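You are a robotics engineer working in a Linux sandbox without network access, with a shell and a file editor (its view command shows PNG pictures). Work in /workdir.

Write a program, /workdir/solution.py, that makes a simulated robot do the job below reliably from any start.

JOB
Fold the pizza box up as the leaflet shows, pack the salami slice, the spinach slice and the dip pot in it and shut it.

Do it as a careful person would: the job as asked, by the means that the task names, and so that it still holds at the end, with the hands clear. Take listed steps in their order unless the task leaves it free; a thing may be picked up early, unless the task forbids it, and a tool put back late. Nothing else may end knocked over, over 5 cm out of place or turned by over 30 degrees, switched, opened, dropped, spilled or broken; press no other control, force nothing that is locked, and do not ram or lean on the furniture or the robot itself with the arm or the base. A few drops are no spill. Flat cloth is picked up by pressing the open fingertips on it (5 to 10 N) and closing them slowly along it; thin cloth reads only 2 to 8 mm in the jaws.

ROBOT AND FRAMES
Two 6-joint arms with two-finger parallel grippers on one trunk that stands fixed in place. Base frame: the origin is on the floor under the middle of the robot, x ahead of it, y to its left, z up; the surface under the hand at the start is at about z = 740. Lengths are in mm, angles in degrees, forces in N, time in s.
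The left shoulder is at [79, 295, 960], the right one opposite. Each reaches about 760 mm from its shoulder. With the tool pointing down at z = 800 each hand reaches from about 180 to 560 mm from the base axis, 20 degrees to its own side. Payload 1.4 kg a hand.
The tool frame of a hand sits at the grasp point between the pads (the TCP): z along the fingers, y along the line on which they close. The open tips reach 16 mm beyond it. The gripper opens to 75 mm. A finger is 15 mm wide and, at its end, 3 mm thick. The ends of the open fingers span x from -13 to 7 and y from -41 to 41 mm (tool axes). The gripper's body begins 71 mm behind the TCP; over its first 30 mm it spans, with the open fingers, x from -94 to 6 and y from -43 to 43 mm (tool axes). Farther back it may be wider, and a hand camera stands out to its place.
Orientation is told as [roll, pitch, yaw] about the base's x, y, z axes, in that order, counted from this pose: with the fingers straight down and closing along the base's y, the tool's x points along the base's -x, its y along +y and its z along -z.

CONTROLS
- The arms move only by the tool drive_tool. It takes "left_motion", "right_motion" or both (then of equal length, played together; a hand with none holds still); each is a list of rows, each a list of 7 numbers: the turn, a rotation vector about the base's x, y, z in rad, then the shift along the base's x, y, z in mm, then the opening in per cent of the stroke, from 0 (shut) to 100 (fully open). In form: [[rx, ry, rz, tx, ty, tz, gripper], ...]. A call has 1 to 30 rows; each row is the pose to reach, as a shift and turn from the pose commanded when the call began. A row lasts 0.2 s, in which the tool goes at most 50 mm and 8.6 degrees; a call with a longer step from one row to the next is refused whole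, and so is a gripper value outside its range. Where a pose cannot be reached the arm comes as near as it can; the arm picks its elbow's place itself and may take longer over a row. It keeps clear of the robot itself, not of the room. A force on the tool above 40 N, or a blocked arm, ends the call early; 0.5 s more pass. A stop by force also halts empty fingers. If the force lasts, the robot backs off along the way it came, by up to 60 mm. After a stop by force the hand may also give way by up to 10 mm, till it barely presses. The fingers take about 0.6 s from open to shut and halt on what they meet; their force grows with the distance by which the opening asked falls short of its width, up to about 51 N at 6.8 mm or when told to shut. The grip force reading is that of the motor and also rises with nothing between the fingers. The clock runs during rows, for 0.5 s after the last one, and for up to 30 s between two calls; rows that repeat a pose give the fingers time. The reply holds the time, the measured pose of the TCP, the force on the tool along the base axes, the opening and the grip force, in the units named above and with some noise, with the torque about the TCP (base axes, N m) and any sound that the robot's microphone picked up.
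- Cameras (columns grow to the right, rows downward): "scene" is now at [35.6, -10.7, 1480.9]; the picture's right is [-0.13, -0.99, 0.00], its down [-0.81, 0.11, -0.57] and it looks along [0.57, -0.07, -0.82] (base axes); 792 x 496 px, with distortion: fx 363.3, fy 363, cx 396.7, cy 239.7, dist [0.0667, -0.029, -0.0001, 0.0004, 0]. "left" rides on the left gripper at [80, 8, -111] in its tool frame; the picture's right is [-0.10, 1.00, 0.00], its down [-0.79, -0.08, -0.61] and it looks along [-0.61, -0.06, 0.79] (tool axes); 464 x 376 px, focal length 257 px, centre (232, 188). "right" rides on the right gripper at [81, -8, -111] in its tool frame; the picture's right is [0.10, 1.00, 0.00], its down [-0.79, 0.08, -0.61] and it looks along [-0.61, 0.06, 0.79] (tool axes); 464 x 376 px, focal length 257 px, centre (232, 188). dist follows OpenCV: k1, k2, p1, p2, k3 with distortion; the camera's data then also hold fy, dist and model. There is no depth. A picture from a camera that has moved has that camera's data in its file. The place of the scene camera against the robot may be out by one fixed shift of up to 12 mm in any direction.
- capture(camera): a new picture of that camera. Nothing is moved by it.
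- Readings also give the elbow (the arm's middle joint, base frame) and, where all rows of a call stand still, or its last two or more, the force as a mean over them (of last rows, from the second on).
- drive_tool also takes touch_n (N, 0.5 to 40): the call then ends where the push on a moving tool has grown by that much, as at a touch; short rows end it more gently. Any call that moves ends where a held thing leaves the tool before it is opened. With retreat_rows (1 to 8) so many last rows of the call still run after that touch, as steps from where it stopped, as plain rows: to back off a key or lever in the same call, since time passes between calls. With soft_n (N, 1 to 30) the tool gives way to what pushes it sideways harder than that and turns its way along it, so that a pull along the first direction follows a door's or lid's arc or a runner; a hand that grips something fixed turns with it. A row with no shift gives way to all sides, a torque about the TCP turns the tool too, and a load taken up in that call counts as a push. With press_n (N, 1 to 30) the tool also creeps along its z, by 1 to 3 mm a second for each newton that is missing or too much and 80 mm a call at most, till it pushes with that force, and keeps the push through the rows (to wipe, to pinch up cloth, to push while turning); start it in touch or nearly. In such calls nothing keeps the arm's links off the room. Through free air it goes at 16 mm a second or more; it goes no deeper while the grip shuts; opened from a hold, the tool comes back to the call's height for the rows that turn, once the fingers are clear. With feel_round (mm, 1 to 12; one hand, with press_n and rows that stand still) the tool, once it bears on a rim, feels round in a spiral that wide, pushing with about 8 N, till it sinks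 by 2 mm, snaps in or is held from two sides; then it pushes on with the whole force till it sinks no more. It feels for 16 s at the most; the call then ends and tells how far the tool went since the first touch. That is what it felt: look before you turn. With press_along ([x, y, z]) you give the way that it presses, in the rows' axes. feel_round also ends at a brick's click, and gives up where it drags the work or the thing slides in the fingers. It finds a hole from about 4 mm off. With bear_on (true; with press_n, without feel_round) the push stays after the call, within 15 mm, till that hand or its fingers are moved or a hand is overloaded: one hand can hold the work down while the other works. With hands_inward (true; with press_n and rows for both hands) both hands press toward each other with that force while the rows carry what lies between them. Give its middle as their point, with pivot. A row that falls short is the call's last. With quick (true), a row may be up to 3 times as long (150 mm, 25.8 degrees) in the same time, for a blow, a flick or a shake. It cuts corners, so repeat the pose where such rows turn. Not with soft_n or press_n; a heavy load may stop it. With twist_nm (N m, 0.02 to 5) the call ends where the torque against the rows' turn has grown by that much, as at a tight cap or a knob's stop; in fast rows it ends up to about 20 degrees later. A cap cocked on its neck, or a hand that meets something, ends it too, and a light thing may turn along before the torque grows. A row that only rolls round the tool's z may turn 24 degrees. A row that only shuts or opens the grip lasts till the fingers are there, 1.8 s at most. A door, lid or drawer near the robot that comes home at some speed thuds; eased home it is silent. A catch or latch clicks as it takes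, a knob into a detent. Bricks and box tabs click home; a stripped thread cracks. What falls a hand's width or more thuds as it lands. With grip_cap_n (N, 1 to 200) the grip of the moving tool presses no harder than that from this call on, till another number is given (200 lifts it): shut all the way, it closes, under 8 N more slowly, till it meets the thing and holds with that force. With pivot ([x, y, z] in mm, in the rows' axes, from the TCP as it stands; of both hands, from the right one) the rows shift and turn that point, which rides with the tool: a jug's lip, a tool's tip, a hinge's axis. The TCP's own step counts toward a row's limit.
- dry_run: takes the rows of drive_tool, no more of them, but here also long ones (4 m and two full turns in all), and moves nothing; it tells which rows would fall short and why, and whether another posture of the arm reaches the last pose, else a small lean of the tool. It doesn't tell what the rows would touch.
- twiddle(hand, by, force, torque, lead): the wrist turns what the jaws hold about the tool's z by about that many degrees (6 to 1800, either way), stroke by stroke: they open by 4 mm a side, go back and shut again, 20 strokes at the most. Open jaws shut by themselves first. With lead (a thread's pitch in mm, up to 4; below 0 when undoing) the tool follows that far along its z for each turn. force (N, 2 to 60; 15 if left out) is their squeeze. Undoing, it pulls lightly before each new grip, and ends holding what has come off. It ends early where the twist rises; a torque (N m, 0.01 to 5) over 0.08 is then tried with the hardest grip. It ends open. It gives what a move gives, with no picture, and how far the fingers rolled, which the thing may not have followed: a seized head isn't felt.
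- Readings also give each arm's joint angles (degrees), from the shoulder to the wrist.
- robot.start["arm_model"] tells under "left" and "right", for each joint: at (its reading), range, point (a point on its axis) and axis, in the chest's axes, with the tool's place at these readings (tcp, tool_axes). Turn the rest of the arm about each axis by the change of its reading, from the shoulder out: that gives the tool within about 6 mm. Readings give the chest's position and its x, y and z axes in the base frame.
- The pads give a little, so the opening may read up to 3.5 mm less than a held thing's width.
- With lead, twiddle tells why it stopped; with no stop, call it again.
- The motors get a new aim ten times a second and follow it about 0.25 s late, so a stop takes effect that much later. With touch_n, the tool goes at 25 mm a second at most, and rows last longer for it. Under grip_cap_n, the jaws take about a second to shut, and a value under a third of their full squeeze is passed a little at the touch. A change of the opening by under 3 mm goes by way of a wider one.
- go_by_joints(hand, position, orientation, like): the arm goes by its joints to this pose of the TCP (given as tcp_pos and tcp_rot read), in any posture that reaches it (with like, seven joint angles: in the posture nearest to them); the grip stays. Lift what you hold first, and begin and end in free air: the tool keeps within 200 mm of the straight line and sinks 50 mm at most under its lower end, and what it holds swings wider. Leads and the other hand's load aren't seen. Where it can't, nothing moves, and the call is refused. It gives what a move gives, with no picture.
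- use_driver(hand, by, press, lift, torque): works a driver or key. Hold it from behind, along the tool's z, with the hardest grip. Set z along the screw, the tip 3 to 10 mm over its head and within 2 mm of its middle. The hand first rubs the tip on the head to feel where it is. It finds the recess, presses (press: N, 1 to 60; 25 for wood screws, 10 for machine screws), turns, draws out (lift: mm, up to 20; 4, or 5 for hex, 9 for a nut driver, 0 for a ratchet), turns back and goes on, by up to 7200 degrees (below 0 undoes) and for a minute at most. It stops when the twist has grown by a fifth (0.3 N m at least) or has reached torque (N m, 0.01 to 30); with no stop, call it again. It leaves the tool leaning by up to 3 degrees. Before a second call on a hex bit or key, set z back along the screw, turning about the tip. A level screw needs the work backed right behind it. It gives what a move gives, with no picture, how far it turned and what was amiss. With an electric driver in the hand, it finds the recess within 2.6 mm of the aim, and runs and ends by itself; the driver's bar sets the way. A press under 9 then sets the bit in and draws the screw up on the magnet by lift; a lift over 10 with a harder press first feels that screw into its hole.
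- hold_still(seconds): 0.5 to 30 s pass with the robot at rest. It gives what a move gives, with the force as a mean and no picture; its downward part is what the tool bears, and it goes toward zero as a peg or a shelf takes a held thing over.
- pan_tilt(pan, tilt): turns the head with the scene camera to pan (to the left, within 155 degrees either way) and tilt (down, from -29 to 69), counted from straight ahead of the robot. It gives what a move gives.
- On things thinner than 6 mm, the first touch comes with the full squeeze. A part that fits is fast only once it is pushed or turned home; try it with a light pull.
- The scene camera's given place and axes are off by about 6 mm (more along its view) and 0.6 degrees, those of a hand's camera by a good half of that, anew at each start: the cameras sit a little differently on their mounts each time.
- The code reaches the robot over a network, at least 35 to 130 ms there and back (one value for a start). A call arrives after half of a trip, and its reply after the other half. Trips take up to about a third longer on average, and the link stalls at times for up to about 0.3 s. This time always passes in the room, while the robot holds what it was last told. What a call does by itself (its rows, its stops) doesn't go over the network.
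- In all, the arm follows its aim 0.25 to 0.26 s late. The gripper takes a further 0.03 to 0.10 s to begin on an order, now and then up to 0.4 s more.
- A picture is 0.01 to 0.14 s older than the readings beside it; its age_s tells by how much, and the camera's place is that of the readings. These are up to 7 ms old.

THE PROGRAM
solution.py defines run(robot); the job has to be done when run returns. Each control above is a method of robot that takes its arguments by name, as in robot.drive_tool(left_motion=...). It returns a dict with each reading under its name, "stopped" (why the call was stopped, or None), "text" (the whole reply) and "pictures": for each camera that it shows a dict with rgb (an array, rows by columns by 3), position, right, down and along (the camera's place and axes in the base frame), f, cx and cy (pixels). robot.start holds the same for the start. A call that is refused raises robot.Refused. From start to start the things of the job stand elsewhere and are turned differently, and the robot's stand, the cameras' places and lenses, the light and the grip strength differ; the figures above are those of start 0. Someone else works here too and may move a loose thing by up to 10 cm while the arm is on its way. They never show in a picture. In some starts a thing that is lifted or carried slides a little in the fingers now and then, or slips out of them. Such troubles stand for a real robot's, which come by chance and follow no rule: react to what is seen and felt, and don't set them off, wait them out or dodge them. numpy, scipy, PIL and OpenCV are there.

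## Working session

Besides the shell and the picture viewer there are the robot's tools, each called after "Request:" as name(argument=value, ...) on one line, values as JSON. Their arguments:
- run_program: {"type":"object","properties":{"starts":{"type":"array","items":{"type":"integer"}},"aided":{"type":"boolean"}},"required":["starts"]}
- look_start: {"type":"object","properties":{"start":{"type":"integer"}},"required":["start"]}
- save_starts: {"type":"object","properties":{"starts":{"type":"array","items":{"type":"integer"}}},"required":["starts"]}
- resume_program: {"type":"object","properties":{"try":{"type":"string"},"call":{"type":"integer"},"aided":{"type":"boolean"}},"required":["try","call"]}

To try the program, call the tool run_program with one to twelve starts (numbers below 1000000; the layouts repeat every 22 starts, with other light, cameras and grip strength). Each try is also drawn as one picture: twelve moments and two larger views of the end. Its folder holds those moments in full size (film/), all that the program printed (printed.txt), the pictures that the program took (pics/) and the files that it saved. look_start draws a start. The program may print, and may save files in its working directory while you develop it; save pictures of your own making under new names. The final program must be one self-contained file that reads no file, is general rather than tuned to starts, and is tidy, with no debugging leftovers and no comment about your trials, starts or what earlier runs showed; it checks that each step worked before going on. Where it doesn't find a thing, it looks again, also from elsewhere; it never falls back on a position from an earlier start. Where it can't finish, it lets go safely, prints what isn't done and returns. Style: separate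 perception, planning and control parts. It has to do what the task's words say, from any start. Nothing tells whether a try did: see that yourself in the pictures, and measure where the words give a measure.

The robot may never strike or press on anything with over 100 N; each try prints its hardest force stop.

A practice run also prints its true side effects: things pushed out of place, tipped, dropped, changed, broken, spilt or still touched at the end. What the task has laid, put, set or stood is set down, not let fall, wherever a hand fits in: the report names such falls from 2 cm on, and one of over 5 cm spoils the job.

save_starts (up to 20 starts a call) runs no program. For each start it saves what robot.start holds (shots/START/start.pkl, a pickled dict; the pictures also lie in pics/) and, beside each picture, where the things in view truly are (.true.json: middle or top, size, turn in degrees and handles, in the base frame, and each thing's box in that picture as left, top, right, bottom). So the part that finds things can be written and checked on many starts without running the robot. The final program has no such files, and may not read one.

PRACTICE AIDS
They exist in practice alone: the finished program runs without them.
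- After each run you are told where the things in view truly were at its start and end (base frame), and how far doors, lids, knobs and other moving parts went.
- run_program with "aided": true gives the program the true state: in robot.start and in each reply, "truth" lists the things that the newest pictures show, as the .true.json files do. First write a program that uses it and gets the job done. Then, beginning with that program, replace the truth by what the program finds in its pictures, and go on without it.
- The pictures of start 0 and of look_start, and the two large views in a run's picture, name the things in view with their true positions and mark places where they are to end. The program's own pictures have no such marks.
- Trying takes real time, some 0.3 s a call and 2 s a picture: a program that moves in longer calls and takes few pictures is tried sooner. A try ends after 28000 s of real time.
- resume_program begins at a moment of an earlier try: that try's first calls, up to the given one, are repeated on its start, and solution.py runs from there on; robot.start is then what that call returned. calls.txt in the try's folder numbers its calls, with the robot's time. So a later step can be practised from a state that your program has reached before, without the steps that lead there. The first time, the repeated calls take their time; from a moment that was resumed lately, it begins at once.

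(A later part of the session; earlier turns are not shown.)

Request:
run_program(starts=[44,23,46,47,27,50,29,30,31,32,33,57], aided=true)

```text
start 44: the program ran to its end; ended at 2592 s after 1078 calls; force stops 2, the hardest at 40 N; side effects: none; picture: runs/089_start44/film.png
truly, at the start (base frame, mm): pizza box middle [328.0, 199.0, 741.0], turned 45.0 degrees; salami slice middle [583.0, -88.0, 760.0], turned -50.0 degrees; pizza box inside top [327.0, 200.0, 743.0], turned 45.0 degrees; spinach slice middle [655.0, -33.0, 760.0], turned -56.0 degrees; dip pot middle [722.0, 24.0, 762.0], turned -43.0 degrees; pizza box back wall middle [243.0, 285.0, 741.0], turned to -0.0 degrees (shut 90.0, open 0.0); pizza box right side middle [411.0, 281.0, 741.0], turned to 0.0 degrees (shut 90.0, open 0.0); pizza box left front ear middle [333.0, 31.0, 741.0], turned to -0.0 degrees (shut 90.0, open 0.0); pizza box left side middle [246.0, 117.0, 741.0], turned to 0.0 degrees (shut 90.0, open 0.0); pizza box right back ear middle [325.0, 367.0, 741.0], turned to 0.0 degrees (shut 90.0, open 0.0); pizza box front wall middle [414.0, 113.0, 741.0], turned to -0.0 degrees (shut 90.0, open 0.0); pizza box wall top middle [434.0, 94.0, 741.0], turned to -0.0 degrees (shut 90.0, open 0.0); pizza box right front ear middle [497.0, 194.0, 741.0], turned to -0.0 degrees (shut 90.0, open 0.0); pizza box inner wall middle [453.0, 74.0, 741.0], turned to 0.0 degrees (shut 90.0, open 0.0); pizza box leaflet middle [551.0, 371.0, 873.0], turned -45.0 degrees; pizza box lid middle [161.0, 367.0, 741.0], turned to 0.0 degrees (shut 90.0, open 0.0)
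truly, at the end (base frame, mm): pizza box middle [370.0, 76.0, 741.0], turned 20.0 degrees; salami slice middle [583.0, -88.0, 760.0], turned -50.0 degrees; pizza box inside top [370.0, 78.0, 743.0], turned 20.0 degrees; spinach slice middle [655.0, -33.0, 760.0], turned -56.0 degrees; dip pot middle [722.0, 24.0, 762.0], turned -43.0 degrees; pizza box lid flap middle [283.0, 314.0, 921.0], turned to 59.4 degrees (shut 90.0, open 0.0); pizza box right lid wing middle [389.0, 283.0, 848.0], turned to 85.9 degrees (shut 90.0, open 0.0); pizza box lid middle [301.0, 265.0, 833.0], turned to 23.1 degrees (shut 90.0, open 0.0); pizza box left lid wing middle [227.0, 224.0, 848.0], turned to 98.3 degrees (shut 90.0, open 0.0); pizza box right back ear middle [398.0, 188.0, 766.0], turned to 85.0 degrees (shut 90.0, open 0.0); pizza box back wall middle [329.0, 188.0, 752.0], turned to 26.3 degrees (shut 90.0, open 0.0); pizza box left back ear middle [277.0, 143.0, 767.0], turned to 87.4 degrees (shut 90.0, open 0.0); pizza box leaflet middle [551.0, 371.0, 873.0], turned -45.0 degrees; pizza box right side middle [457.0, 108.0, 766.0], turned to 88.9 degrees (shut 90.0, open 0.0); pizza box left side middle [284.0, 45.0, 766.0], turned to 88.6 degrees (shut 90.0, open 0.0); pizza box wall top middle [402.0, -11.0, 791.0], turned to 77.2 degrees (shut 90.0, open 0.0)
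truly, parts that move: pizza box back wall turns from 90 (shut) to 0 (open) degrees: -0 at the start, -0.6 to 88.5 on the way, 26.3 at the end; pizza box right side turns from 90 (shut) to 0 (open) degrees: 0 at the start, 0 to 143.1 on the way, 88.9 at the end; pizza box left front ear turns from 90 (shut) to 0 (open) degrees: -0 at the start, -12.5 to 143 on the way, 89.6 at the end; pizza box left side turns from 90 (shut) to 0 (open) degrees: 0 at the start, 0 to 142 on the way, 88.6 at the end; pizza box right back ear turns from 90 (shut) to 0 (open) degrees: 0 at the start, -15.1 to 144.1 on the way, 85 at the end; pizza box front wall turns from 90 (shut) to 0 (open) degrees: -0 at the start, -0.4 to 90.5 on the way, 89.6 at the end; pizza box wall top turns from 90 (shut) to 0 (open) degrees: -0 at the start, -1.3 to 80.1 on the way, 77.2 at the end; pizza box right front ear turns from 90 (shut) to 0 (open) degrees: -0 at the start, -14.8 to 143.2 on the way, 89.6 at the end
Not done: raise the lid, and what comes after it (it did not hold).

start 23: the program ran to its end; ended at 2030 s after 877 calls; force stops 0; side effects: none; picture: runs/089_start23/film.png
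truly, at the start (base frame, mm): pizza box middle [401.0, 229.0, 741.0], turned 56.0 degrees; salami slice middle [579.0, -32.0, 760.0], turned -115.0 degrees; pizza box inside top [399.0, 230.0, 743.0], turned 56.0 degrees; spinach slice middle [659.0, -73.0, 760.0], turned -121.0 degrees; dip pot middle [739.0, -110.0, 762.0], turned -108.0 degrees; pizza box left side middle [335.0, 133.0, 741.0], turned to 0.0 degrees (shut 90.0, open 0.0); pizza box left back ear middle [235.0, 202.0, 741.0], turned to 0.0 degrees (shut 90.0, open 0.0); pizza box back wall middle [301.0, 298.0, 741.0], turned to -0.0 degrees (shut 90.0, open 0.0); pizza box left front ear middle [436.0, 64.0, 741.0], turned to -0.0 degrees (shut 90.0, open 0.0); pizza box front wall middle [501.0, 161.0, 741.0], turned to -0.0 degrees (shut 90.0, open 0.0); pizza box lid middle [205.0, 363.0, 741.0], turned to 0.0 degrees (shut 90.0, open 0.0); pizza box wall top middle [524.0, 145.0, 741.0], turned to -0.0 degrees (shut 90.0, open 0.0); pizza box right side middle [466.0, 325.0, 741.0], turned to 0.0 degrees (shut 90.0, open 0.0); pizza box right back ear middle [367.0, 393.0, 741.0], turned to 0.0 degrees (shut 90.0, open 0.0); pizza box inner wall middle [546.0, 129.0, 741.0], turned to 0.0 degrees (shut 90.0, open 0.0); pizza box right front ear middle [567.0, 256.0, 741.0], turned to -0.0 degrees (shut 90.0, open 0.0)
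truly, at the end (base frame, mm): pizza box middle [411.0, 99.0, 741.0], turned 20.0 degrees; salami slice middle [609.0, -51.0, 760.0], turned -117.0 degrees; pizza box inside top [411.0, 100.0, 743.0], turned 20.0 degrees; spinach slice middle [686.0, -96.0, 760.0], turned -123.0 degrees; dip pot middle [764.0, -136.0, 762.0], turned -110.0 degrees; pizza box lid flap middle [336.0, 304.0, 947.0], turned to 51.8 degrees (shut 90.0, open 0.0); pizza box left lid wing middle [275.0, 227.0, 860.0], turned to 101.0 degrees (shut 90.0, open 0.0); pizza box lid middle [348.0, 270.0, 848.0], turned to 27.8 degrees (shut 90.0, open 0.0); pizza box right lid wing middle [437.0, 286.0, 861.0], turned to 83.3 degrees (shut 90.0, open 0.0); pizza box left back ear middle [318.0, 165.0, 767.0], turned to 87.3 degrees (shut 90.0, open 0.0); pizza box back wall middle [371.0, 209.0, 755.0], turned to 33.1 degrees (shut 90.0, open 0.0); pizza box right back ear middle [440.0, 208.0, 767.0], turned to 90.0 degrees (shut 90.0, open 0.0); pizza box left side middle [325.0, 67.0, 766.0], turned to 88.6 degrees (shut 90.0, open 0.0); pizza box leaflet middle [589.0, 426.0, 873.0], turned -47.0 degrees; pizza box right side middle [498.0, 130.0, 766.0], turned to 88.6 degrees (shut 90.0, open 0.0); pizza box wall top middle [443.0, 11.0, 791.0], turned to 76.8 degrees (shut 90.0, open 0.0)
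truly, parts that move: pizza box left side turns from 90 (shut) to 0 (open) degrees: 0 at the start, 0 to 140.9 on the way, 88.6 at the end; pizza box left back ear turns from 90 (shut) to 0 (open) degrees: 0 at the start, -10.5 to 147.3 on the way, 87.3 at the end; pizza box back wall turns from 90 (shut) to 0 (open) degrees: -0 at the start, -1.6 to 90.5 on the way, 33.1 at the end; pizza box left front ear turns from 90 (shut) to 0 (open) degrees: -0 at the start, -10.2 to 143.7 on the way, 89.6 at the end; pizza box front wall turns from 90 (shut) to 0 (open) degrees: -0 at the start, -0.1 to 90.5 on the way, 89.6 at the end; pizza box lid turns from 90 (shut) to 0 (open) degrees: 0 at the start, -0.8 to 62.7 on the way, 27.8 at the end; pizza box wall top turns from 90 (shut) to 0 (open) degrees: -0 at the start, -0.9 to 80.4 on the way, 76.8 at the end; pizza box right side turns from 90 (shut) to 0 (open) degrees: 0 at the start, 0 to 142.8 on the way, 88.6 at the end
Not done: pack the salami slice, and what comes after it (the salami slice cannot be reached).

start 46: the program ran to its end; ended at 1481 s after 567 calls; force stops 1, the hardest at 40 N; side effects: none; picture: runs/089_start46/film.png
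truly, at the start (base frame, mm): pizza box middle [393.0, 113.0, 741.0], turned 47.0 degrees; salami slice middle [577.0, -106.0, 760.0], turned -117.0 degrees; pizza box inside top [391.0, 114.0, 743.0], turned 47.0 degrees; spinach slice middle [655.0, -151.0, 760.0], turned -123.0 degrees; dip pot middle [734.0, -191.0, 762.0], turned -110.0 degrees; pizza box left side middle [313.0, 28.0, 741.0], turned to 0.0 degrees (shut 90.0, open 0.0); pizza box left back ear middle [225.0, 111.0, 741.0], turned to 0.0 degrees (shut 90.0, open 0.0); pizza box back wall middle [304.0, 196.0, 741.0], turned to -0.0 degrees (shut 90.0, open 0.0); pizza box left front ear middle [402.0, -56.0, 741.0], turned to -0.0 degrees (shut 90.0, open 0.0); pizza box front wall middle [481.0, 30.0, 741.0], turned to -0.0 degrees (shut 90.0, open 0.0); pizza box right side middle [472.0, 197.0, 741.0], turned to 0.0 degrees (shut 90.0, open 0.0); pizza box wall top middle [501.0, 10.0, 741.0], turned to -0.0 degrees (shut 90.0, open 0.0); pizza box right back ear middle [384.0, 280.0, 741.0], turned to 0.0 degrees (shut 90.0, open 0.0); pizza box left lid wing middle [144.0, 200.0, 741.0], turned to 0.0 degrees (shut 90.0, open 0.0); pizza box lid middle [220.0, 275.0, 741.0], turned to 0.0 degrees (shut 90.0, open 0.0); pizza box inner wall middle [521.0, -8.0, 741.0], turned to 0.0 degrees (shut 90.0, open 0.0)
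truly, at the end (base frame, mm): pizza box middle [453.0, 32.0, 741.0], turned 27.0 degrees; salami slice middle [577.0, -106.0, 760.0], turned -117.0 degrees; pizza box inside top [453.0, 33.0, 743.0], turned 27.0 degrees; spinach slice middle [655.0, -151.0, 760.0], turned -123.0 degrees; dip pot middle [734.0, -191.0, 762.0], turned -110.0 degrees; pizza box lid flap middle [293.0, 341.0, 741.0], turned to 0.0 degrees (shut 90.0, open 0.0); pizza box lid middle [344.0, 242.0, 742.0], turned to -0.0 degrees (shut 90.0, open 0.0); pizza box left lid wing middle [248.0, 196.0, 742.0], turned to 0.5 degrees (shut 90.0, open 0.0); pizza box right lid wing middle [437.0, 294.0, 742.0], turned to 0.1 degrees (shut 90.0, open 0.0); pizza box left back ear middle [350.0, 89.0, 767.0], turned to 79.5 degrees (shut 90.0, open 0.0); pizza box right back ear middle [480.0, 181.0, 766.0], turned to 0.2 degrees (shut 90.0, open 0.0); pizza box back wall middle [398.0, 139.0, 741.0], turned to 0.0 degrees (shut 90.0, open 0.0); pizza box leaflet middle [609.0, 341.0, 873.0], turned -41.0 degrees; pizza box wall top middle [496.0, -51.0, 791.0], turned to 75.8 degrees (shut 90.0, open 0.0); pizza box left side middle [372.0, -11.0, 766.0], turned to 88.4 degrees (shut 90.0, open 0.0); pizza box front wall middle [498.0, -54.0, 766.0], turned to 89.6 degrees (shut 90.0, open 0.0)
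truly, parts that move: pizza box left side turns from 90 (shut) to 0 (open) degrees: 0 at the start, 0 to 141.4 on the way, 88.4 at the end; pizza box left back ear turns from 90 (shut) to 0 (open) degrees: 0 at the start, -11.5 to 134.8 on the way, 79.5 at the end; pizza box back wall turns from 90 (shut) to 0 (open) degrees: -0 at the start, -0.1 to 1.5 on the way, 0 at the end; pizza box left front ear turns from 90 (shut) to 0 (open) degrees: -0 at the start, -11.2 to 143.3 on the way, 89.9 at the end; pizza box front wall turns from 90 (shut) to 0 (open) degrees: -0 at the start, -0.1 to 90.6 on the way, 89.6 at the end; pizza box right side turns from 90 (shut) to 0 (open) degrees: 0 at the start, 0 to 143 on the way, 88.6 at the end; pizza box wall top turns from 90 (shut) to 0 (open) degrees: -0 at the start, -0.4 to 80.2 on the way, 75.8 at the end; pizza box right back ear turns from 90 (shut) to 0 (open) degrees: 0 at the start, -14.9 to 0.4 on the way, 0.2 at the end
Not done: fold the left back ear, and what comes after it (it did not hold).

start 47: the program ran to its end; ended at 2166 s after 930 calls; force stops 1, the hardest at 40 N; side effects: none; picture: runs/089_start47/film.png
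truly, at the start (base frame, mm): pizza box middle [352.0, 240.0, 741.0], turned 75.0 degrees; salami slice middle [653.0, 136.0, 760.0], turned 174.0 degrees; pizza box inside top [350.0, 241.0, 743.0], turned 75.0 degrees; spinach slice middle [639.0, 47.0, 760.0], turned 168.0 degrees; dip pot middle [631.0, -41.0, 762.0], turned -179.0 degrees; pizza box right side middle [382.0, 352.0, 741.0], turned to 0.0 degrees (shut 90.0, open 0.0); pizza box back wall middle [235.0, 271.0, 741.0], turned to -0.0 degrees (shut 90.0, open 0.0); pizza box right back ear middle [265.0, 383.0, 741.0], turned to 0.0 degrees (shut 90.0, open 0.0); pizza box front wall middle [469.0, 209.0, 741.0], turned to -0.0 degrees (shut 90.0, open 0.0); pizza box left side middle [322.0, 128.0, 741.0], turned to 0.0 degrees (shut 90.0, open 0.0); pizza box right front ear middle [500.0, 321.0, 741.0], turned to -0.0 degrees (shut 90.0, open 0.0); pizza box wall top middle [496.0, 202.0, 741.0], turned to -0.0 degrees (shut 90.0, open 0.0); pizza box left back ear middle [205.0, 159.0, 741.0], turned to 0.0 degrees (shut 90.0, open 0.0); pizza box inner wall middle [523.0, 195.0, 741.0], turned to 0.0 degrees (shut 90.0, open 0.0); pizza box left front ear middle [440.0, 96.0, 741.0], turned to -0.0 degrees (shut 90.0, open 0.0); pizza box leaflet middle [533.0, 471.0, 873.0], turned -36.0 degrees
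truly, at the end (base frame, mm): pizza box middle [414.0, 91.0, 741.0], turned 20.0 degrees; salami slice middle [448.0, 133.0, 753.0], turned -68.0 degrees; pizza box inside top [413.0, 92.0, 743.0], turned 20.0 degrees; spinach slice middle [367.0, 102.0, 753.0], turned -69.0 degrees; dip pot middle [439.0, 39.0, 755.0], turned -129.0 degrees; pizza box back wall middle [380.0, 182.0, 766.0], turned to 87.6 degrees (shut 90.0, open 0.0); pizza box left back ear middle [322.0, 156.0, 766.0], turned to 89.7 degrees (shut 90.0, open 0.0); pizza box right back ear middle [442.0, 201.0, 766.0], turned to 89.7 degrees (shut 90.0, open 0.0); pizza box lid middle [412.0, 97.0, 787.0], turned to 94.4 degrees (shut 90.0, open 0.0); pizza box leaflet middle [533.0, 471.0, 873.0], turned -36.0 degrees; pizza box left lid wing middle [334.0, 66.0, 768.0], turned to 100.3 degrees (shut 90.0, open 0.0); pizza box left side middle [328.0, 59.0, 766.0], turned to 89.6 degrees (shut 90.0, open 0.0); pizza box right lid wing middle [494.0, 125.0, 768.0], turned to 90.5 degrees (shut 90.0, open 0.0); pizza box right side middle [500.0, 123.0, 766.0], turned to 89.6 degrees (shut 90.0, open 0.0); pizza box wall top middle [446.0, 3.0, 791.0], turned to 76.9 degrees (shut 90.0, open 0.0); pizza box inner wall middle [445.0, 7.0, 768.0], turned to 102.1 degrees (shut 90.0, open 0.0)
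truly, parts that move: pizza box right side turns from 90 (shut) to 0 (open) degrees: 0 at the start, 0 to 142.5 on the way, 89.6 at the end; pizza box back wall turns from 90 (shut) to 0 (open) degrees: -0 at the start, -0.2 to 90.5 on the way, 87.6 at the end; pizza box right back ear turns from 90 (shut) to 0 (open) degrees: 0 at the start, -13.9 to 149.9 on the way, 89.7 at the end; pizza box front wall turns from 90 (shut) to 0 (open) degrees: -0 at the start, -0.3 to 90.6 on the way, 89.6 at the end; pizza box left side turns from 90 (shut) to 0 (open) degrees: 0 at the start, 0 to 142.3 on the way, 89.6 at the end; pizza box right front ear turns from 90 (shut) to 0 (open) degrees: -0 at the start, -13.6 to 143.1 on the way, 89.6 at the end; pizza box wall top turns from 90 (shut) to 0 (open) degrees: -0 at the start, -0.7 to 79.9 on the way, 76.9 at the end; pizza box left back ear turns from 90 (shut) to 0 (open) degrees: 0 at the start, -13.5 to 148.2 on the way, 89.7 at the end
The box is folded, packed and shut.

start 27: the program ran to its end; ended at 1118 s after 462 calls; force stops 0; side effects: none; picture: runs/089_start27/film.png
truly, at the start (base frame, mm): pizza box middle [345.0, 177.0, 741.0], turned 41.0 degrees; salami slice middle [637.0, -143.0, 760.0], turned 32.0 degrees; pizza box inside top [344.0, 178.0, 743.0], turned 41.0 degrees; spinach slice middle [593.0, -65.0, 760.0], turned 26.0 degrees; dip pot middle [545.0, 9.0, 762.0], turned 39.0 degrees; pizza box back wall middle [265.0, 268.0, 741.0], turned to -0.0 degrees (shut 90.0, open 0.0); pizza box left side middle [258.0, 100.0, 741.0], turned to 0.0 degrees (shut 90.0, open 0.0); pizza box left back ear middle [179.0, 191.0, 741.0], turned to 0.0 degrees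 (shut 90.0, open 0.0); pizza box right side middle [433.0, 254.0, 741.0], turned to 0.0 degrees (shut 90.0, open 0.0); pizza box right back ear middle [353.0, 344.0, 741.0], turned to 0.0 degrees (shut 90.0, open 0.0); pizza box front wall middle [426.0, 86.0, 741.0], turned to -0.0 degrees (shut 90.0, open 0.0); pizza box left front ear middle [339.0, 9.0, 741.0], turned to -0.0 degrees (shut 90.0, open 0.0); pizza box lid middle [188.0, 355.0, 741.0], turned to 0.0 degrees (shut 90.0, open 0.0); pizza box left lid wing middle [107.0, 287.0, 741.0], turned to 0.0 degrees (shut 90.0, open 0.0); pizza box wall top middle [444.0, 65.0, 741.0], turned to -0.0 degrees (shut 90.0, open 0.0); pizza box inner wall middle [462.0, 45.0, 741.0], turned to 0.0 degrees (shut 90.0, open 0.0)
truly, at the end (base frame, mm): pizza box middle [432.0, 183.0, 741.0], turned 65.0 degrees; salami slice middle [637.0, -143.0, 760.0], turned 32.0 degrees; pizza box inside top [430.0, 183.0, 743.0], turned 65.0 degrees; spinach slice middle [593.0, -65.0, 760.0], turned 26.0 degrees; dip pot middle [545.0, 9.0, 762.0], turned 39.0 degrees; pizza box right back ear middle [364.0, 291.0, 767.0], turned to 57.2 degrees (shut 90.0, open 0.0); pizza box left back ear middle [319.0, 165.0, 767.0], turned to 87.8 degrees (shut 90.0, open 0.0); pizza box back wall middle [322.0, 235.0, 741.0], turned to -0.0 degrees (shut 90.0, open 0.0); pizza box right lid wing middle [260.0, 382.0, 742.0], turned to 0.1 degrees (shut 90.0, open 0.0); pizza box lid middle [218.0, 284.0, 741.0], turned to 0.0 degrees (shut 90.0, open 0.0); pizza box right side middle [471.0, 266.0, 766.0], turned to 88.5 degrees (shut 90.0, open 0.0); pizza box left side middle [392.0, 99.0, 766.0], turned to 88.5 degrees (shut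 90.0, open 0.0); pizza box left lid wing middle [169.0, 190.0, 742.0], turned to 0.2 degrees (shut 90.0, open 0.0); pizza box wall top middle [516.0, 142.0, 791.0], turned to 77.3 degrees (shut 90.0, open 0.0); pizza box lid flap middle [117.0, 332.0, 742.0], turned to 0.0 degrees (shut 90.0, open 0.0); pizza box leaflet middle [503.0, 540.0, 873.0], turned -33.0 degrees
truly, parts that move: pizza box back wall turns from 90 (shut) to 0 (open) degrees: -0 at the start, -0.1 to 0.2 on the way, -0 at the end; pizza box left side turns from 90 (shut) to 0 (open) degrees: 0 at the start, 0 to 141.6 on the way, 88.5 at the end; pizza box left back ear turns from 90 (shut) to 0 (open) degrees: 0 at the start, -12 to 148.3 on the way, 87.8 at the end; pizza box right side turns from 90 (shut) to 0 (open) degrees: 0 at the start, 0 to 142.1 on the way, 88.5 at the end; pizza box right back ear turns from 90 (shut) to 0 (open) degrees: 0 at the start, -0.1 to 113.2 on the way, 57.2 at the end; pizza box front wall turns from 90 (shut) to 0 (open) degrees: -0 at the start, -0.3 to 90.6 on the way, 89.6 at the end; pizza box left front ear turns from 90 (shut) to 0 (open) degrees: -0 at the start, -11.7 to 144.5 on the way, 89.8 at the end; pizza box lid turns from 90 (shut) to 0 (open) degrees: 0 at the start, -0.2 to 0.1 on the way, 0 at the end
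Not done: fold the right back ear, and what comes after it (it did not hold).

start 50: the program ran to its end; ended at 4099 s after 1489 calls; force stops 3, the hardest at 40 N; side effects: none; picture: runs/089_start50/film.png
truly, at the start (base frame, mm): pizza box middle [380.0, 190.0, 741.0], turned 80.0 degrees; salami slice middle [590.0, -153.0, 760.0], turned -20.0 degrees; pizza box inside top [378.0, 190.0, 743.0], turned 80.0 degrees; spinach slice middle [626.0, -70.0, 760.0], turned -26.0 degrees; dip pot middle [657.0, 13.0, 762.0], turned -13.0 degrees; pizza box back wall middle [260.0, 212.0, 741.0], turned to -0.0 degrees (shut 90.0, open 0.0); pizza box right side middle [401.0, 304.0, 741.0], turned to 0.0 degrees (shut 90.0, open 0.0); pizza box right back ear middle [282.0, 326.0, 741.0], turned to 0.0 degrees (shut 90.0, open 0.0); pizza box left side middle [358.0, 76.0, 741.0], turned to 0.0 degrees (shut 90.0, open 0.0); pizza box left back ear middle [240.0, 98.0, 741.0], turned to 0.0 degrees (shut 90.0, open 0.0); pizza box front wall middle [499.0, 168.0, 741.0], turned to -0.0 degrees (shut 90.0, open 0.0); pizza box lid middle [146.0, 233.0, 741.0], turned to 0.0 degrees (shut 90.0, open 0.0); pizza box wall top middle [526.0, 163.0, 741.0], turned to -0.0 degrees (shut 90.0, open 0.0); pizza box right front ear middle [521.0, 282.0, 741.0], turned to -0.0 degrees (shut 90.0, open 0.0); pizza box left front ear middle [479.0, 54.0, 741.0], turned to -0.0 degrees (shut 90.0, open 0.0); pizza box right lid wing middle [162.0, 338.0, 741.0], turned to 0.0 degrees (shut 90.0, open 0.0)
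truly, at the end (base frame, mm): pizza box middle [381.0, 113.0, 741.0], turned 17.0 degrees; salami slice middle [345.0, 154.0, 753.0], turned 86.0 degrees; pizza box inside top [381.0, 114.0, 743.0], turned 17.0 degrees; spinach slice middle [415.0, 156.0, 753.0], turned 107.0 degrees; dip pot middle [387.0, 79.0, 755.0], turned -46.0 degrees; pizza box left lid wing middle [231.0, 314.0, 774.0], turned to 99.7 degrees (shut 90.0, open 0.0); pizza box lid flap middle [284.0, 427.0, 786.0], turned to 75.8 degrees (shut 90.0, open 0.0); pizza box right lid wing middle [393.0, 365.0, 774.0], turned to 92.3 degrees (shut 90.0, open 0.0); pizza box left back ear middle [284.0, 193.0, 768.0], turned to 63.1 degrees (shut 90.0, open 0.0); pizza box lid middle [311.0, 338.0, 755.0], turned to 6.1 degrees (shut 90.0, open 0.0); pizza box right back ear middle [416.0, 223.0, 768.0], turned to 85.7 degrees (shut 90.0, open 0.0); pizza box back wall middle [345.0, 228.0, 742.0], turned to 1.3 degrees (shut 90.0, open 0.0); pizza box left side middle [292.0, 85.0, 766.0], turned to 85.0 degrees (shut 90.0, open 0.0); pizza box leaflet middle [519.0, 474.0, 873.0], turned -41.0 degrees; pizza box right side middle [470.0, 140.0, 766.0], turned to 85.2 degrees (shut 90.0, open 0.0); pizza box inner wall middle [411.0, 15.0, 793.0], turned to 68.9 degrees (shut 90.0, open 0.0)
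truly, parts that move: pizza box back wall turns from 90 (shut) to 0 (open) degrees: -0 at the start, -0.6 to 27.6 on the way, 1.3 at the end; pizza box right side turns from 90 (shut) to 0 (open) degrees: 0 at the start, 0 to 143.2 on the way, 85.2 at the end; pizza box right back ear turns from 90 (shut) to 0 (open) degrees: 0 at the start, -15.3 to 146.2 on the way, 85.7 at the end; pizza box left side turns from 90 (shut) to 0 (open) degrees: 0 at the start, 0 to 142.7 on the way, 85 at the end; pizza box left back ear turns from 90 (shut) to 0 (open) degrees: 0 at the start, -14.1 to 131.8 on the way, 63.1 at the end; pizza box front wall turns from 90 (shut) to 0 (open) degrees: -0 at the start, -0.2 to 90.6 on the way, 52.1 at the end; pizza box lid turns from 90 (shut) to 0 (open) degrees: 0 at the start, -0.2 to 84.8 on the way, 6.1 at the end; pizza box wall top turns from 90 (shut) to 0 (open) degrees: -0 at the start, -0.7 to 80.1 on the way, 44.7 at the end
Not done: shut the lid, and what comes after it (there is no place for the box at which the hands can do it).

start 29: the program ran to its end; ended at 1474 s after 611 calls; force stops 1, the hardest at 40 N; side effects: none; picture: runs/089_start29/film.png
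truly, at the start (base frame, mm): pizza box middle [326.0, 204.0, 741.0], turned 47.0 degrees; salami slice middle [503.0, -44.0, 760.0], turned -115.0 degrees; pizza box inside top [325.0, 205.0, 743.0], turned 47.0 degrees; spinach slice middle [582.0, -86.0, 760.0], turned -121.0 degrees; dip pot middle [662.0, -124.0, 762.0], turned -108.0 degrees; pizza box front wall middle [415.0, 121.0, 741.0], turned to -0.0 degrees (shut 90.0, open 0.0); pizza box wall top middle [436.0, 102.0, 741.0], turned to -0.0 degrees (shut 90.0, open 0.0); pizza box left side middle [247.0, 118.0, 741.0], turned to 0.0 degrees (shut 90.0, open 0.0); pizza box inner wall middle [456.0, 84.0, 741.0], turned to 0.0 degrees (shut 90.0, open 0.0); pizza box left front ear middle [337.0, 35.0, 741.0], turned to -0.0 degrees (shut 90.0, open 0.0); pizza box right side middle [405.0, 289.0, 741.0], turned to 0.0 degrees (shut 90.0, open 0.0); pizza box right front ear middle [495.0, 206.0, 741.0], turned to -0.0 degrees (shut 90.0, open 0.0); pizza box back wall middle [237.0, 286.0, 741.0], turned to -0.0 degrees (shut 90.0, open 0.0); pizza box right back ear middle [316.0, 371.0, 741.0], turned to 0.0 degrees (shut 90.0, open 0.0); pizza box lid middle [151.0, 364.0, 741.0], turned to 0.0 degrees (shut 90.0, open 0.0); pizza box leaflet middle [548.0, 453.0, 873.0], turned -49.0 degrees
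truly, at the end (base frame, mm): pizza box middle [439.0, 105.0, 741.0], turned 52.0 degrees; salami slice middle [509.0, -45.0, 760.0], turned -117.0 degrees; pizza box inside top [438.0, 106.0, 743.0], turned 52.0 degrees; spinach slice middle [587.0, -89.0, 760.0], turned -123.0 degrees; dip pot middle [666.0, -129.0, 762.0], turned -110.0 degrees; pizza box right back ear middle [401.0, 218.0, 767.0], turned to 77.2 degrees (shut 90.0, open 0.0); pizza box right lid wing middle [315.0, 337.0, 742.0], turned to 0.5 degrees (shut 90.0, open 0.0); pizza box lid middle [252.0, 251.0, 741.0], turned to 0.0 degrees (shut 90.0, open 0.0); pizza box back wall middle [344.0, 180.0, 741.0], turned to -0.0 degrees (shut 90.0, open 0.0); pizza box left back ear middle [322.0, 114.0, 767.0], turned to 80.8 degrees (shut 90.0, open 0.0); pizza box lid flap middle [165.0, 320.0, 742.0], turned to 0.1 degrees (shut 90.0, open 0.0); pizza box leaflet middle [548.0, 453.0, 873.0], turned -49.0 degrees; pizza box right side middle [496.0, 178.0, 766.0], turned to 88.4 degrees (shut 90.0, open 0.0); pizza box left lid wing middle [184.0, 170.0, 742.0], turned to 0.4 degrees (shut 90.0, open 0.0); pizza box left side middle [383.0, 33.0, 766.0], turned to 88.5 degrees (shut 90.0, open 0.0); pizza box wall top middle [513.0, 48.0, 791.0], turned to 74.8 degrees (shut 90.0, open 0.0)
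truly, parts that move: pizza box front wall turns from 90 (shut) to 0 (open) degrees: -0 at the start, -0.3 to 90.6 on the way, 89.7 at the end; pizza box wall top turns from 90 (shut) to 0 (open) degrees: -0 at the start, -0.7 to 79.4 on the way, 74.8 at the end; pizza box left side turns from 90 (shut) to 0 (open) degrees: 0 at the start, 0 to 141.1 on the way, 88.5 at the end; pizza box inner wall turns from 90 (shut) to 0 (open) degrees: 0 at the start, 0 to 124.9 on the way, 104.1 at the end; pizza box left front ear turns from 90 (shut) to 0 (open) degrees: -0 at the start, -10.5 to 143.7 on the way, 89.6 at the end; pizza box right side turns from 90 (shut) to 0 (open) degrees: 0 at the start, 0 to 142.1 on the way, 88.4 at the end; pizza box right front ear turns from 90 (shut) to 0 (open) degrees: -0 at the start, -12.6 to 143.6 on the way, 89.9 at the end; pizza box back wall turns from 90 (shut) to 0 (open) degrees: -0 at the start, -0.8 to 1.1 on the way, -0 at the end
Not done: fold the right back ear, and what comes after it (it did not hold).

start 30: the program ran to its end; ended at 2460 s after 978 calls; force stops 0; side effects: none; picture: runs/089_start30/film.png
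truly, at the start (base frame, mm): pizza box middle [391.0, 165.0, 741.0], turned 40.0 degrees; salami slice middle [681.0, -9.0, 760.0], turned 133.0 degrees; pizza box inside top [389.0, 166.0, 743.0], turned 40.0 degrees; spinach slice middle [612.0, -67.0, 760.0], turned 127.0 degrees; dip pot middle [547.0, -127.0, 762.0], turned 140.0 degrees; pizza box left side middle [302.0, 90.0, 741.0], turned to 0.0 degrees (shut 90.0, open 0.0); pizza box left front ear middle [381.0, -3.0, 741.0], turned to -0.0 degrees (shut 90.0, open 0.0); pizza box left back ear middle [224.0, 182.0, 741.0], turned to 0.0 degrees (shut 90.0, open 0.0); pizza box back wall middle [312.0, 258.0, 741.0], turned to -0.0 degrees (shut 90.0, open 0.0); pizza box front wall middle [469.0, 72.0, 741.0], turned to -0.0 degrees (shut 90.0, open 0.0); pizza box wall top middle [487.0, 51.0, 741.0], turned to -0.0 degrees (shut 90.0, open 0.0); pizza box inner wall middle [505.0, 30.0, 741.0], turned to 0.0 degrees (shut 90.0, open 0.0); pizza box right side middle [479.0, 240.0, 741.0], turned to 0.0 degrees (shut 90.0, open 0.0); pizza box left lid wing middle [154.0, 280.0, 741.0], turned to 0.0 degrees (shut 90.0, open 0.0); pizza box right back ear middle [401.0, 332.0, 741.0], turned to 0.0 degrees (shut 90.0, open 0.0); pizza box lid middle [237.0, 346.0, 741.0], turned to 0.0 degrees (shut 90.0, open 0.0)
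truly, at the end (base frame, mm): pizza box middle [415.0, 147.0, 741.0], turned 29.0 degrees; salami slice middle [675.0, -10.0, 760.0], turned 133.0 degrees; pizza box inside top [414.0, 148.0, 743.0], turned 29.0 degrees; spinach slice middle [606.0, -68.0, 760.0], turned 127.0 degrees; dip pot middle [436.0, 98.0, 755.0], turned 159.0 degrees; pizza box lid flap middle [304.0, 346.0, 939.0], turned to 61.9 degrees (shut 90.0, open 0.0); pizza box left lid wing middle [253.0, 256.0, 857.0], turned to 85.8 degrees (shut 90.0, open 0.0); pizza box lid middle [323.0, 311.0, 844.0], turned to 25.7 degrees (shut 90.0, open 0.0); pizza box right lid wing middle [406.0, 340.0, 857.0], turned to 91.5 degrees (shut 90.0, open 0.0); pizza box left back ear middle [307.0, 199.0, 770.0], turned to 79.5 degrees (shut 90.0, open 0.0); pizza box back wall middle [358.0, 250.0, 754.0], turned to 31.5 degrees (shut 90.0, open 0.0); pizza box right back ear middle [427.0, 262.0, 769.0], turned to 86.7 degrees (shut 90.0, open 0.0); pizza box left side middle [331.0, 101.0, 766.0], turned to 80.8 degrees (shut 90.0, open 0.0); pizza box leaflet middle [509.0, 478.0, 873.0], turned -43.0 degrees; pizza box right side middle [497.0, 193.0, 766.0], turned to 83.2 degrees (shut 90.0, open 0.0); pizza box left front ear middle [402.0, 31.0, 770.0], turned to 86.5 degrees (shut 90.0, open 0.0)
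truly, parts that move: pizza box left side turns from 90 (shut) to 0 (open) degrees: 0 at the start, 0 to 141.1 on the way, 80.8 at the end; pizza box left front ear turns from 90 (shut) to 0 (open) degrees: -0 at the start, -10.6 to 143.8 on the way, 86.5 at the end; pizza box left back ear turns from 90 (shut) to 0 (open) degrees: 0 at the start, -10.9 to 134.7 on the way, 79.5 at the end; pizza box back wall turns from 90 (shut) to 0 (open) degrees: -0 at the start, -0.3 to 87.8 on the way, 31.5 at the end; pizza box front wall turns from 90 (shut) to 0 (open) degrees: -0 at the start, -0.2 to 90.6 on the way, 26.2 at the end; pizza box wall top turns from 90 (shut) to 0 (open) degrees: -0 at the start, -1.1 to 80.6 on the way, 46.6 at the end; pizza box inner wall turns from 90 (shut) to 0 (open) degrees: 0 at the start, -0.1 to 133.2 on the way, 79.4 at the end; pizza box right side turns from 90 (shut) to 0 (open) degrees: 0 at the start, 0 to 142.6 on the way, 83.2 at the end
Not done: pack the spinach slice, and what comes after it (the spinach slice cannot be reached).

start 31: the program ran to its end; ended at 756 s after 348 calls; force stops 0; side effects: none; picture: runs/089_start31/film.png
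truly, at the start (base frame, mm): pizza box middle [342.0, 168.0, 741.0], turned 25.0 degrees; salami slice middle [680.0, -197.0, 760.0], turned 70.0 degrees; pizza box inside top [342.0, 170.0, 743.0], turned 25.0 degrees; spinach slice middle [597.0, -162.0, 760.0], turned 64.0 degrees; dip pot middle [514.0, -132.0, 762.0], turned 77.0 degrees; pizza box left side middle [237.0, 119.0, 741.0], turned to 0.0 degrees (shut 90.0, open 0.0); pizza box front wall middle [393.0, 58.0, 741.0], turned to -0.0 degrees (shut 90.0, open 0.0); pizza box left front ear middle [289.0, 8.0, 741.0], turned to -0.0 degrees (shut 90.0, open 0.0); pizza box wall top middle [405.0, 33.0, 741.0], turned to -0.0 degrees (shut 90.0, open 0.0); pizza box back wall middle [291.0, 278.0, 741.0], turned to -0.0 degrees (shut 90.0, open 0.0); pizza box inner wall middle [417.0, 8.0, 741.0], turned to 0.0 degrees (shut 90.0, open 0.0); pizza box left back ear middle [186.0, 229.0, 741.0], turned to 0.0 degrees (shut 90.0, open 0.0); pizza box right side middle [448.0, 217.0, 741.0], turned to 0.0 degrees (shut 90.0, open 0.0); pizza box right front ear middle [499.0, 106.0, 741.0], turned to -0.0 degrees (shut 90.0, open 0.0); pizza box right back ear middle [397.0, 327.0, 741.0], turned to 0.0 degrees (shut 90.0, open 0.0); pizza box lid middle [242.0, 383.0, 741.0], turned to 0.0 degrees (shut 90.0, open 0.0)
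truly, at the end (base frame, mm): pizza box middle [336.0, 155.0, 741.0], turned 24.0 degrees; salami slice middle [680.0, -197.0, 760.0], turned 70.0 degrees; pizza box inside top [335.0, 157.0, 743.0], turned 24.0 degrees; spinach slice middle [597.0, -162.0, 760.0], turned 64.0 degrees; dip pot middle [514.0, -132.0, 762.0], turned 77.0 degrees; pizza box right back ear middle [374.0, 304.0, 766.0], turned to 0.2 degrees (shut 90.0, open 0.0); pizza box left back ear middle [201.0, 228.0, 766.0], turned to 0.3 degrees (shut 90.0, open 0.0); pizza box back wall middle [287.0, 266.0, 742.0], turned to 0.0 degrees (shut 90.0, open 0.0); pizza box right side middle [422.0, 193.0, 766.0], turned to 83.6 degrees (shut 90.0, open 0.0); pizza box lid middle [241.0, 373.0, 742.0], turned to -0.0 degrees (shut 90.0, open 0.0); pizza box right lid wing middle [337.0, 418.0, 742.0], turned to 0.1 degrees (shut 90.0, open 0.0); pizza box left side middle [250.0, 117.0, 766.0], turned to 83.6 degrees (shut 90.0, open 0.0); pizza box left lid wing middle [142.0, 333.0, 742.0], turned to 0.2 degrees (shut 90.0, open 0.0); pizza box leaflet middle [589.0, 397.0, 873.0], turned -40.0 degrees; pizza box lid flap middle [196.0, 475.0, 741.0], turned to 0.0 degrees (shut 90.0, open 0.0); pizza box left front ear middle [315.0, 41.0, 769.0], turned to 85.0 degrees (shut 90.0, open 0.0)
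truly, parts that move: pizza box left side turns from 90 (shut) to 0 (open) degrees: 0 at the start, 0 to 141 on the way, 83.6 at the end; pizza box front wall turns from 90 (shut) to 0 (open) degrees: -0 at the start, -0.3 to 0.6 on the way, 0.5 at the end; pizza box left front ear turns from 90 (shut) to 0 (open) degrees: -0 at the start, -10.4 to 143.7 on the way, 85 at the end; pizza box wall top turns from 90 (shut) to 0 (open) degrees: -0 at the start, -0.8 to 5.8 on the way, -0.6 at the end; pizza box back wall turns from 90 (shut) to 0 (open) degrees: -0 at the start, -0 to 0.1 on the way, 0 at the end; pizza box inner wall turns from 90 (shut) to 0 (open) degrees: 0 at the start, -0.1 to 49.8 on the way, 19.2 at the end; pizza box left back ear turns from 90 (shut) to 0 (open) degrees: 0 at the start, -10.7 to 0.4 on the way, 0.3 at the end; pizza box right side turns from 90 (shut) to 0 (open) degrees: 0 at the start, 0 to 142.7 on the way, 83.6 at the end
Not done: fold the left front ear, and what comes after it (it did not hold).

start 32: the program ran to its end; ended at 656 s after 312 calls; force stops 1, the hardest at 40 N; side effects: none; picture: runs/089_start32/film.png
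truly, at the start (base frame, mm): pizza box middle [363.0, 156.0, 741.0], turned 55.0 degrees; salami slice middle [501.0, -143.0, 760.0], turned -49.0 degrees; pizza box inside top [362.0, 157.0, 743.0], turned 55.0 degrees; spinach slice middle [572.0, -88.0, 760.0], turned -55.0 degrees; dip pot middle [638.0, -30.0, 762.0], turned -42.0 degrees; pizza box left side middle [296.0, 61.0, 741.0], turned to 0.0 degrees (shut 90.0, open 0.0); pizza box left front ear middle [396.0, -9.0, 741.0], turned to -0.0 degrees (shut 90.0, open 0.0); pizza box left back ear middle [197.0, 131.0, 741.0], turned to 0.0 degrees (shut 90.0, open 0.0); pizza box back wall middle [264.0, 226.0, 741.0], turned to -0.0 degrees (shut 90.0, open 0.0); pizza box front wall middle [462.0, 86.0, 741.0], turned to -0.0 degrees (shut 90.0, open 0.0); pizza box right side middle [430.0, 251.0, 741.0], turned to 0.0 degrees (shut 90.0, open 0.0); pizza box wall top middle [485.0, 70.0, 741.0], turned to -0.0 degrees (shut 90.0, open 0.0); pizza box right back ear middle [331.0, 321.0, 741.0], turned to 0.0 degrees (shut 90.0, open 0.0); pizza box inner wall middle [507.0, 54.0, 741.0], turned to 0.0 degrees (shut 90.0, open 0.0); pizza box left lid wing middle [105.0, 209.0, 741.0], turned to 0.0 degrees (shut 90.0, open 0.0); pizza box lid middle [169.0, 293.0, 741.0], turned to 0.0 degrees (shut 90.0, open 0.0)
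truly, at the end (base frame, mm): pizza box middle [349.0, 109.0, 741.0], turned 49.0 degrees; salami slice middle [501.0, -143.0, 760.0], turned -49.0 degrees; pizza box inside top [347.0, 110.0, 743.0], turned 49.0 degrees; spinach slice middle [572.0, -88.0, 760.0], turned -55.0 degrees; dip pot middle [638.0, -30.0, 762.0], turned -42.0 degrees; pizza box right back ear middle [332.0, 276.0, 742.0], turned to 0.3 degrees (shut 90.0, open 0.0); pizza box right lid wing middle [235.0, 347.0, 742.0], turned to -0.0 degrees (shut 90.0, open 0.0); pizza box leaflet middle [516.0, 435.0, 873.0], turned -54.0 degrees; pizza box back wall middle [256.0, 188.0, 742.0], turned to 0.1 degrees (shut 90.0, open 0.0); pizza box lid middle [168.0, 264.0, 742.0], turned to -0.1 degrees (shut 90.0, open 0.0); pizza box right side middle [424.0, 198.0, 742.0], turned to 0.1 degrees (shut 90.0, open 0.0); pizza box left back ear middle [184.0, 103.0, 755.0], turned to 0.3 degrees (shut 90.0, open 0.0); pizza box left front ear middle [369.0, -55.0, 755.0], turned to 0.2 degrees (shut 90.0, open 0.0); pizza box left lid wing middle [97.0, 185.0, 742.0], turned to 0.0 degrees (shut 90.0, open 0.0); pizza box left side middle [276.0, 24.0, 755.0], turned to 34.2 degrees (shut 90.0, open 0.0); pizza box right front ear middle [517.0, 118.0, 742.0], turned to 0.3 degrees (shut 90.0, open 0.0)
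truly, parts that move: pizza box left side turns from 90 (shut) to 0 (open) degrees: 0 at the start, 0 to 72.5 on the way, 34.2 at the end; pizza box left front ear turns from 90 (shut) to 0 (open) degrees: -0 at the start, -0 to 0.2 on the way, 0.2 at the end; pizza box left back ear turns from 90 (shut) to 0 (open) degrees: 0 at the start, 0 to 0.4 on the way, 0.3 at the end; pizza box back wall turns from 90 (shut) to 0 (open) degrees: -0 at the start, -0 to 0.1 on the way, 0.1 at the end; pizza box front wall turns from 90 (shut) to 0 (open) degrees: -0 at the start, -0 to 0.6 on the way, 0.6 at the end; pizza box right side turns from 90 (shut) to 0 (open) degrees: 0 at the start, 0 to 0.1 on the way, 0.1 at the end; pizza box wall top turns from 90 (shut) to 0 (open) degrees: -0 at the start, -0.1 to -0 on the way, -0.1 at the end; pizza box right back ear turns from 90 (shut) to 0 (open) degrees: 0 at the start, 0 to 0.3 on the way, 0.3 at the end
Not done: fold the left side, and what comes after it (it did not hold).

start 33: the program ran to its end; ended at 2202 s after 911 calls; force stops 0; side effects: none; picture: runs/089_start33/film.png
truly, at the start (base frame, mm): pizza box middle [355.0, 139.0, 741.0], turned 27.0 degrees; salami slice middle [687.0, -49.0, 760.0], turned 132.0 degrees; pizza box inside top [354.0, 141.0, 743.0], turned 27.0 degrees; spinach slice middle [617.0, -105.0, 760.0], turned 126.0 degrees; dip pot middle [552.0, -165.0, 762.0], turned 139.0 degrees; pizza box left side middle [251.0, 87.0, 741.0], turned to 0.0 degrees (shut 90.0, open 0.0); pizza box back wall middle [300.0, 248.0, 741.0], turned to -0.0 degrees (shut 90.0, open 0.0); pizza box front wall middle [410.0, 31.0, 741.0], turned to -0.0 degrees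 (shut 90.0, open 0.0); pizza box left front ear middle [307.0, -22.0, 741.0], turned to -0.0 degrees (shut 90.0, open 0.0); pizza box right side middle [458.0, 192.0, 741.0], turned to 0.0 degrees (shut 90.0, open 0.0); pizza box wall top middle [422.0, 6.0, 741.0], turned to -0.0 degrees (shut 90.0, open 0.0); pizza box right back ear middle [404.0, 300.0, 741.0], turned to 0.0 degrees (shut 90.0, open 0.0); pizza box inner wall middle [435.0, -18.0, 741.0], turned to 0.0 degrees (shut 90.0, open 0.0); pizza box right front ear middle [514.0, 83.0, 741.0], turned to -0.0 degrees (shut 90.0, open 0.0); pizza box lid middle [247.0, 351.0, 741.0], turned to 0.0 degrees (shut 90.0, open 0.0); pizza box right lid wing middle [341.0, 402.0, 741.0], turned to 0.0 degrees (shut 90.0, open 0.0)
truly, at the end (base frame, mm): pizza box middle [409.0, 92.0, 741.0], turned 17.0 degrees; salami slice middle [360.0, 109.0, 753.0], turned -71.0 degrees; pizza box inside top [409.0, 93.0, 743.0], turned 17.0 degrees; spinach slice middle [441.0, 133.0, 753.0], turned 107.0 degrees; dip pot middle [433.0, 46.0, 755.0], turned 69.0 degrees; pizza box left back ear middle [320.0, 162.0, 766.0], turned to 89.4 degrees (shut 90.0, open 0.0); pizza box back wall middle [380.0, 185.0, 766.0], turned to 87.5 degrees (shut 90.0, open 0.0); pizza box right back ear middle [443.0, 200.0, 766.0], turned to 89.4 degrees (shut 90.0, open 0.0); pizza box lid middle [407.0, 99.0, 787.0], turned to 94.5 degrees (shut 90.0, open 0.0); pizza box leaflet middle [574.0, 385.0, 873.0], turned -50.0 degrees; pizza box left lid wing middle [324.0, 70.0, 768.0], turned to 87.9 degrees (shut 90.0, open 0.0); pizza box left side middle [322.0, 65.0, 766.0], turned to 89.6 degrees (shut 90.0, open 0.0); pizza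 box right side middle [497.0, 119.0, 766.0], turned to 89.6 degrees (shut 90.0, open 0.0); pizza box wall top middle [437.0, 3.0, 791.0], turned to 77.1 degrees (shut 90.0, open 0.0)
truly, parts that move: pizza box left side turns from 90 (shut) to 0 (open) degrees: 0 at the start, 0 to 140.4 on the way, 89.6 at the end; pizza box back wall turns from 90 (shut) to 0 (open) degrees: -0 at the start, -0.2 to 90.5 on the way, 87.5 at the end; pizza box front wall turns from 90 (shut) to 0 (open) degrees: -0 at the start, -0.1 to 90.6 on the way, 89.6 at the end; pizza box left front ear turns from 90 (shut) to 0 (open) degrees: -0 at the start, -9.1 to 143.6 on the way, 89.6 at the end; pizza box right side turns from 90 (shut) to 0 (open) degrees: 0 at the start, 0 to 143.3 on the way, 89.6 at the end; pizza box wall top turns from 90 (shut) to 0 (open) degrees: -0 at the start, -0.7 to 80.2 on the way, 77.1 at the end; pizza box right back ear turns from 90 (shut) to 0 (open) degrees: 0 at the start, -1.3 to 144.9 on the way, 89.4 at the end; pizza box inner wall turns from 90 (shut) to 0 (open) degrees: 0 at the start, -0.1 to 124.3 on the way, 101.8 at the end
The box is folded, packed and shut.

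start 57: the program ran to its end; ended at 2071 s after 859 calls; force stops 1, the hardest at 40 N; side effects: none; picture: runs/089_start57/film.png
truly, at the start (base frame, mm): pizza box middle [392.0, 114.0, 741.0], turned 71.0 degrees; salami slice middle [686.0, 10.0, 760.0], turned 171.0 degrees; pizza box inside top [391.0, 115.0, 743.0], turned 71.0 degrees; spinach slice middle [668.0, -78.0, 760.0], turned 165.0 degrees; dip pot middle [654.0, -165.0, 762.0], turned 178.0 degrees; pizza box back wall middle [277.0, 154.0, 741.0], turned to -0.0 degrees (shut 90.0, open 0.0); pizza box left back ear middle [240.0, 44.0, 741.0], turned to 0.0 degrees (shut 90.0, open 0.0); pizza box right back ear middle [315.0, 263.0, 741.0], turned to 0.0 degrees (shut 90.0, open 0.0); pizza box left side middle [355.0, 4.0, 741.0], turned to 0.0 degrees (shut 90.0, open 0.0); pizza box right side middle [430.0, 224.0, 741.0], turned to 0.0 degrees (shut 90.0, open 0.0); pizza box lid middle [168.0, 191.0, 741.0], turned to -0.0 degrees (shut 90.0, open 0.0); pizza box left front ear middle [471.0, -35.0, 741.0], turned to -0.0 degrees (shut 90.0, open 0.0); pizza box left lid wing middle [130.0, 91.0, 741.0], turned to 0.0 degrees (shut 90.0, open 0.0); pizza box right lid wing middle [199.0, 293.0, 741.0], turned to 0.0 degrees (shut 90.0, open 0.0); pizza box front wall middle [507.0, 75.0, 741.0], turned to -0.0 degrees (shut 90.0, open 0.0); pizza box wall top middle [533.0, 66.0, 741.0], turned to -0.0 degrees (shut 90.0, open 0.0)
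truly, at the end (base frame, mm): pizza box middle [413.0, 75.0, 741.0], turned 19.0 degrees; salami slice middle [670.0, 14.0, 760.0], turned 166.0 degrees; pizza box inside top [412.0, 77.0, 743.0], turned 19.0 degrees; spinach slice middle [362.0, 94.0, 753.0], turned -70.0 degrees; dip pot middle [429.0, 24.0, 755.0], turned 92.0 degrees; pizza box lid flap middle [341.0, 278.0, 947.0], turned to 56.3 degrees (shut 90.0, open 0.0); pizza box lid middle [352.0, 246.0, 849.0], turned to 28.1 degrees (shut 90.0, open 0.0); pizza box left lid wing middle [279.0, 204.0, 861.0], turned to 102.4 degrees (shut 90.0, open 0.0); pizza box right lid wing middle [436.0, 260.0, 861.0], turned to 101.6 degrees (shut 90.0, open 0.0); pizza box back wall middle [374.0, 186.0, 755.0], turned to 33.3 degrees (shut 90.0, open 0.0); pizza box left back ear middle [320.0, 142.0, 767.0], turned to 88.0 degrees (shut 90.0, open 0.0); pizza box right back ear middle [442.0, 187.0, 767.0], turned to 85.7 degrees (shut 90.0, open 0.0); pizza box leaflet middle [584.0, 441.0, 873.0], turned -30.0 degrees; pizza box left side middle [326.0, 44.0, 766.0], turned to 88.6 degrees (shut 90.0, open 0.0); pizza box right side middle [500.0, 106.0, 766.0], turned to 88.6 degrees (shut 90.0, open 0.0); pizza box wall top middle [444.0, -13.0, 791.0], turned to 77.2 degrees (shut 90.0, open 0.0)
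truly, parts that move: pizza box back wall turns from 90 (shut) to 0 (open) degrees: -0 at the start, -0.2 to 89.2 on the way, 33.3 at the end; pizza box left back ear turns from 90 (shut) to 0 (open) degrees: 0 at the start, -15.8 to 148.4 on the way, 88 at the end; pizza box right back ear turns from 90 (shut) to 0 (open) degrees: 0 at the start, -16.7 to 144.6 on the way, 85.7 at the end; pizza box left side turns from 90 (shut) to 0 (open) degrees: 0 at the start, 0 to 143.3 on the way, 88.6 at the end; pizza box right side turns from 90 (shut) to 0 (open) degrees: 0 at the start, 0 to 143.6 on the way, 88.6 at the end; pizza box lid turns from 90 (shut) to 0 (open) degrees: -0 at the start, -0.1 to 63.3 on the way, 28.1 at the end; pizza box left front ear turns from 90 (shut) to 0 (open) degrees: -0 at the start, -15.2 to 143.9 on the way, 89.6 at the end; pizza box left lid wing turns from 90 (shut) to 0 (open) degrees: 0 at the start, 0 to 171.8 on the way, 102.4 at the end
Not done: pack the salami slice, and what comes after it (the salami slice cannot be reached).
```

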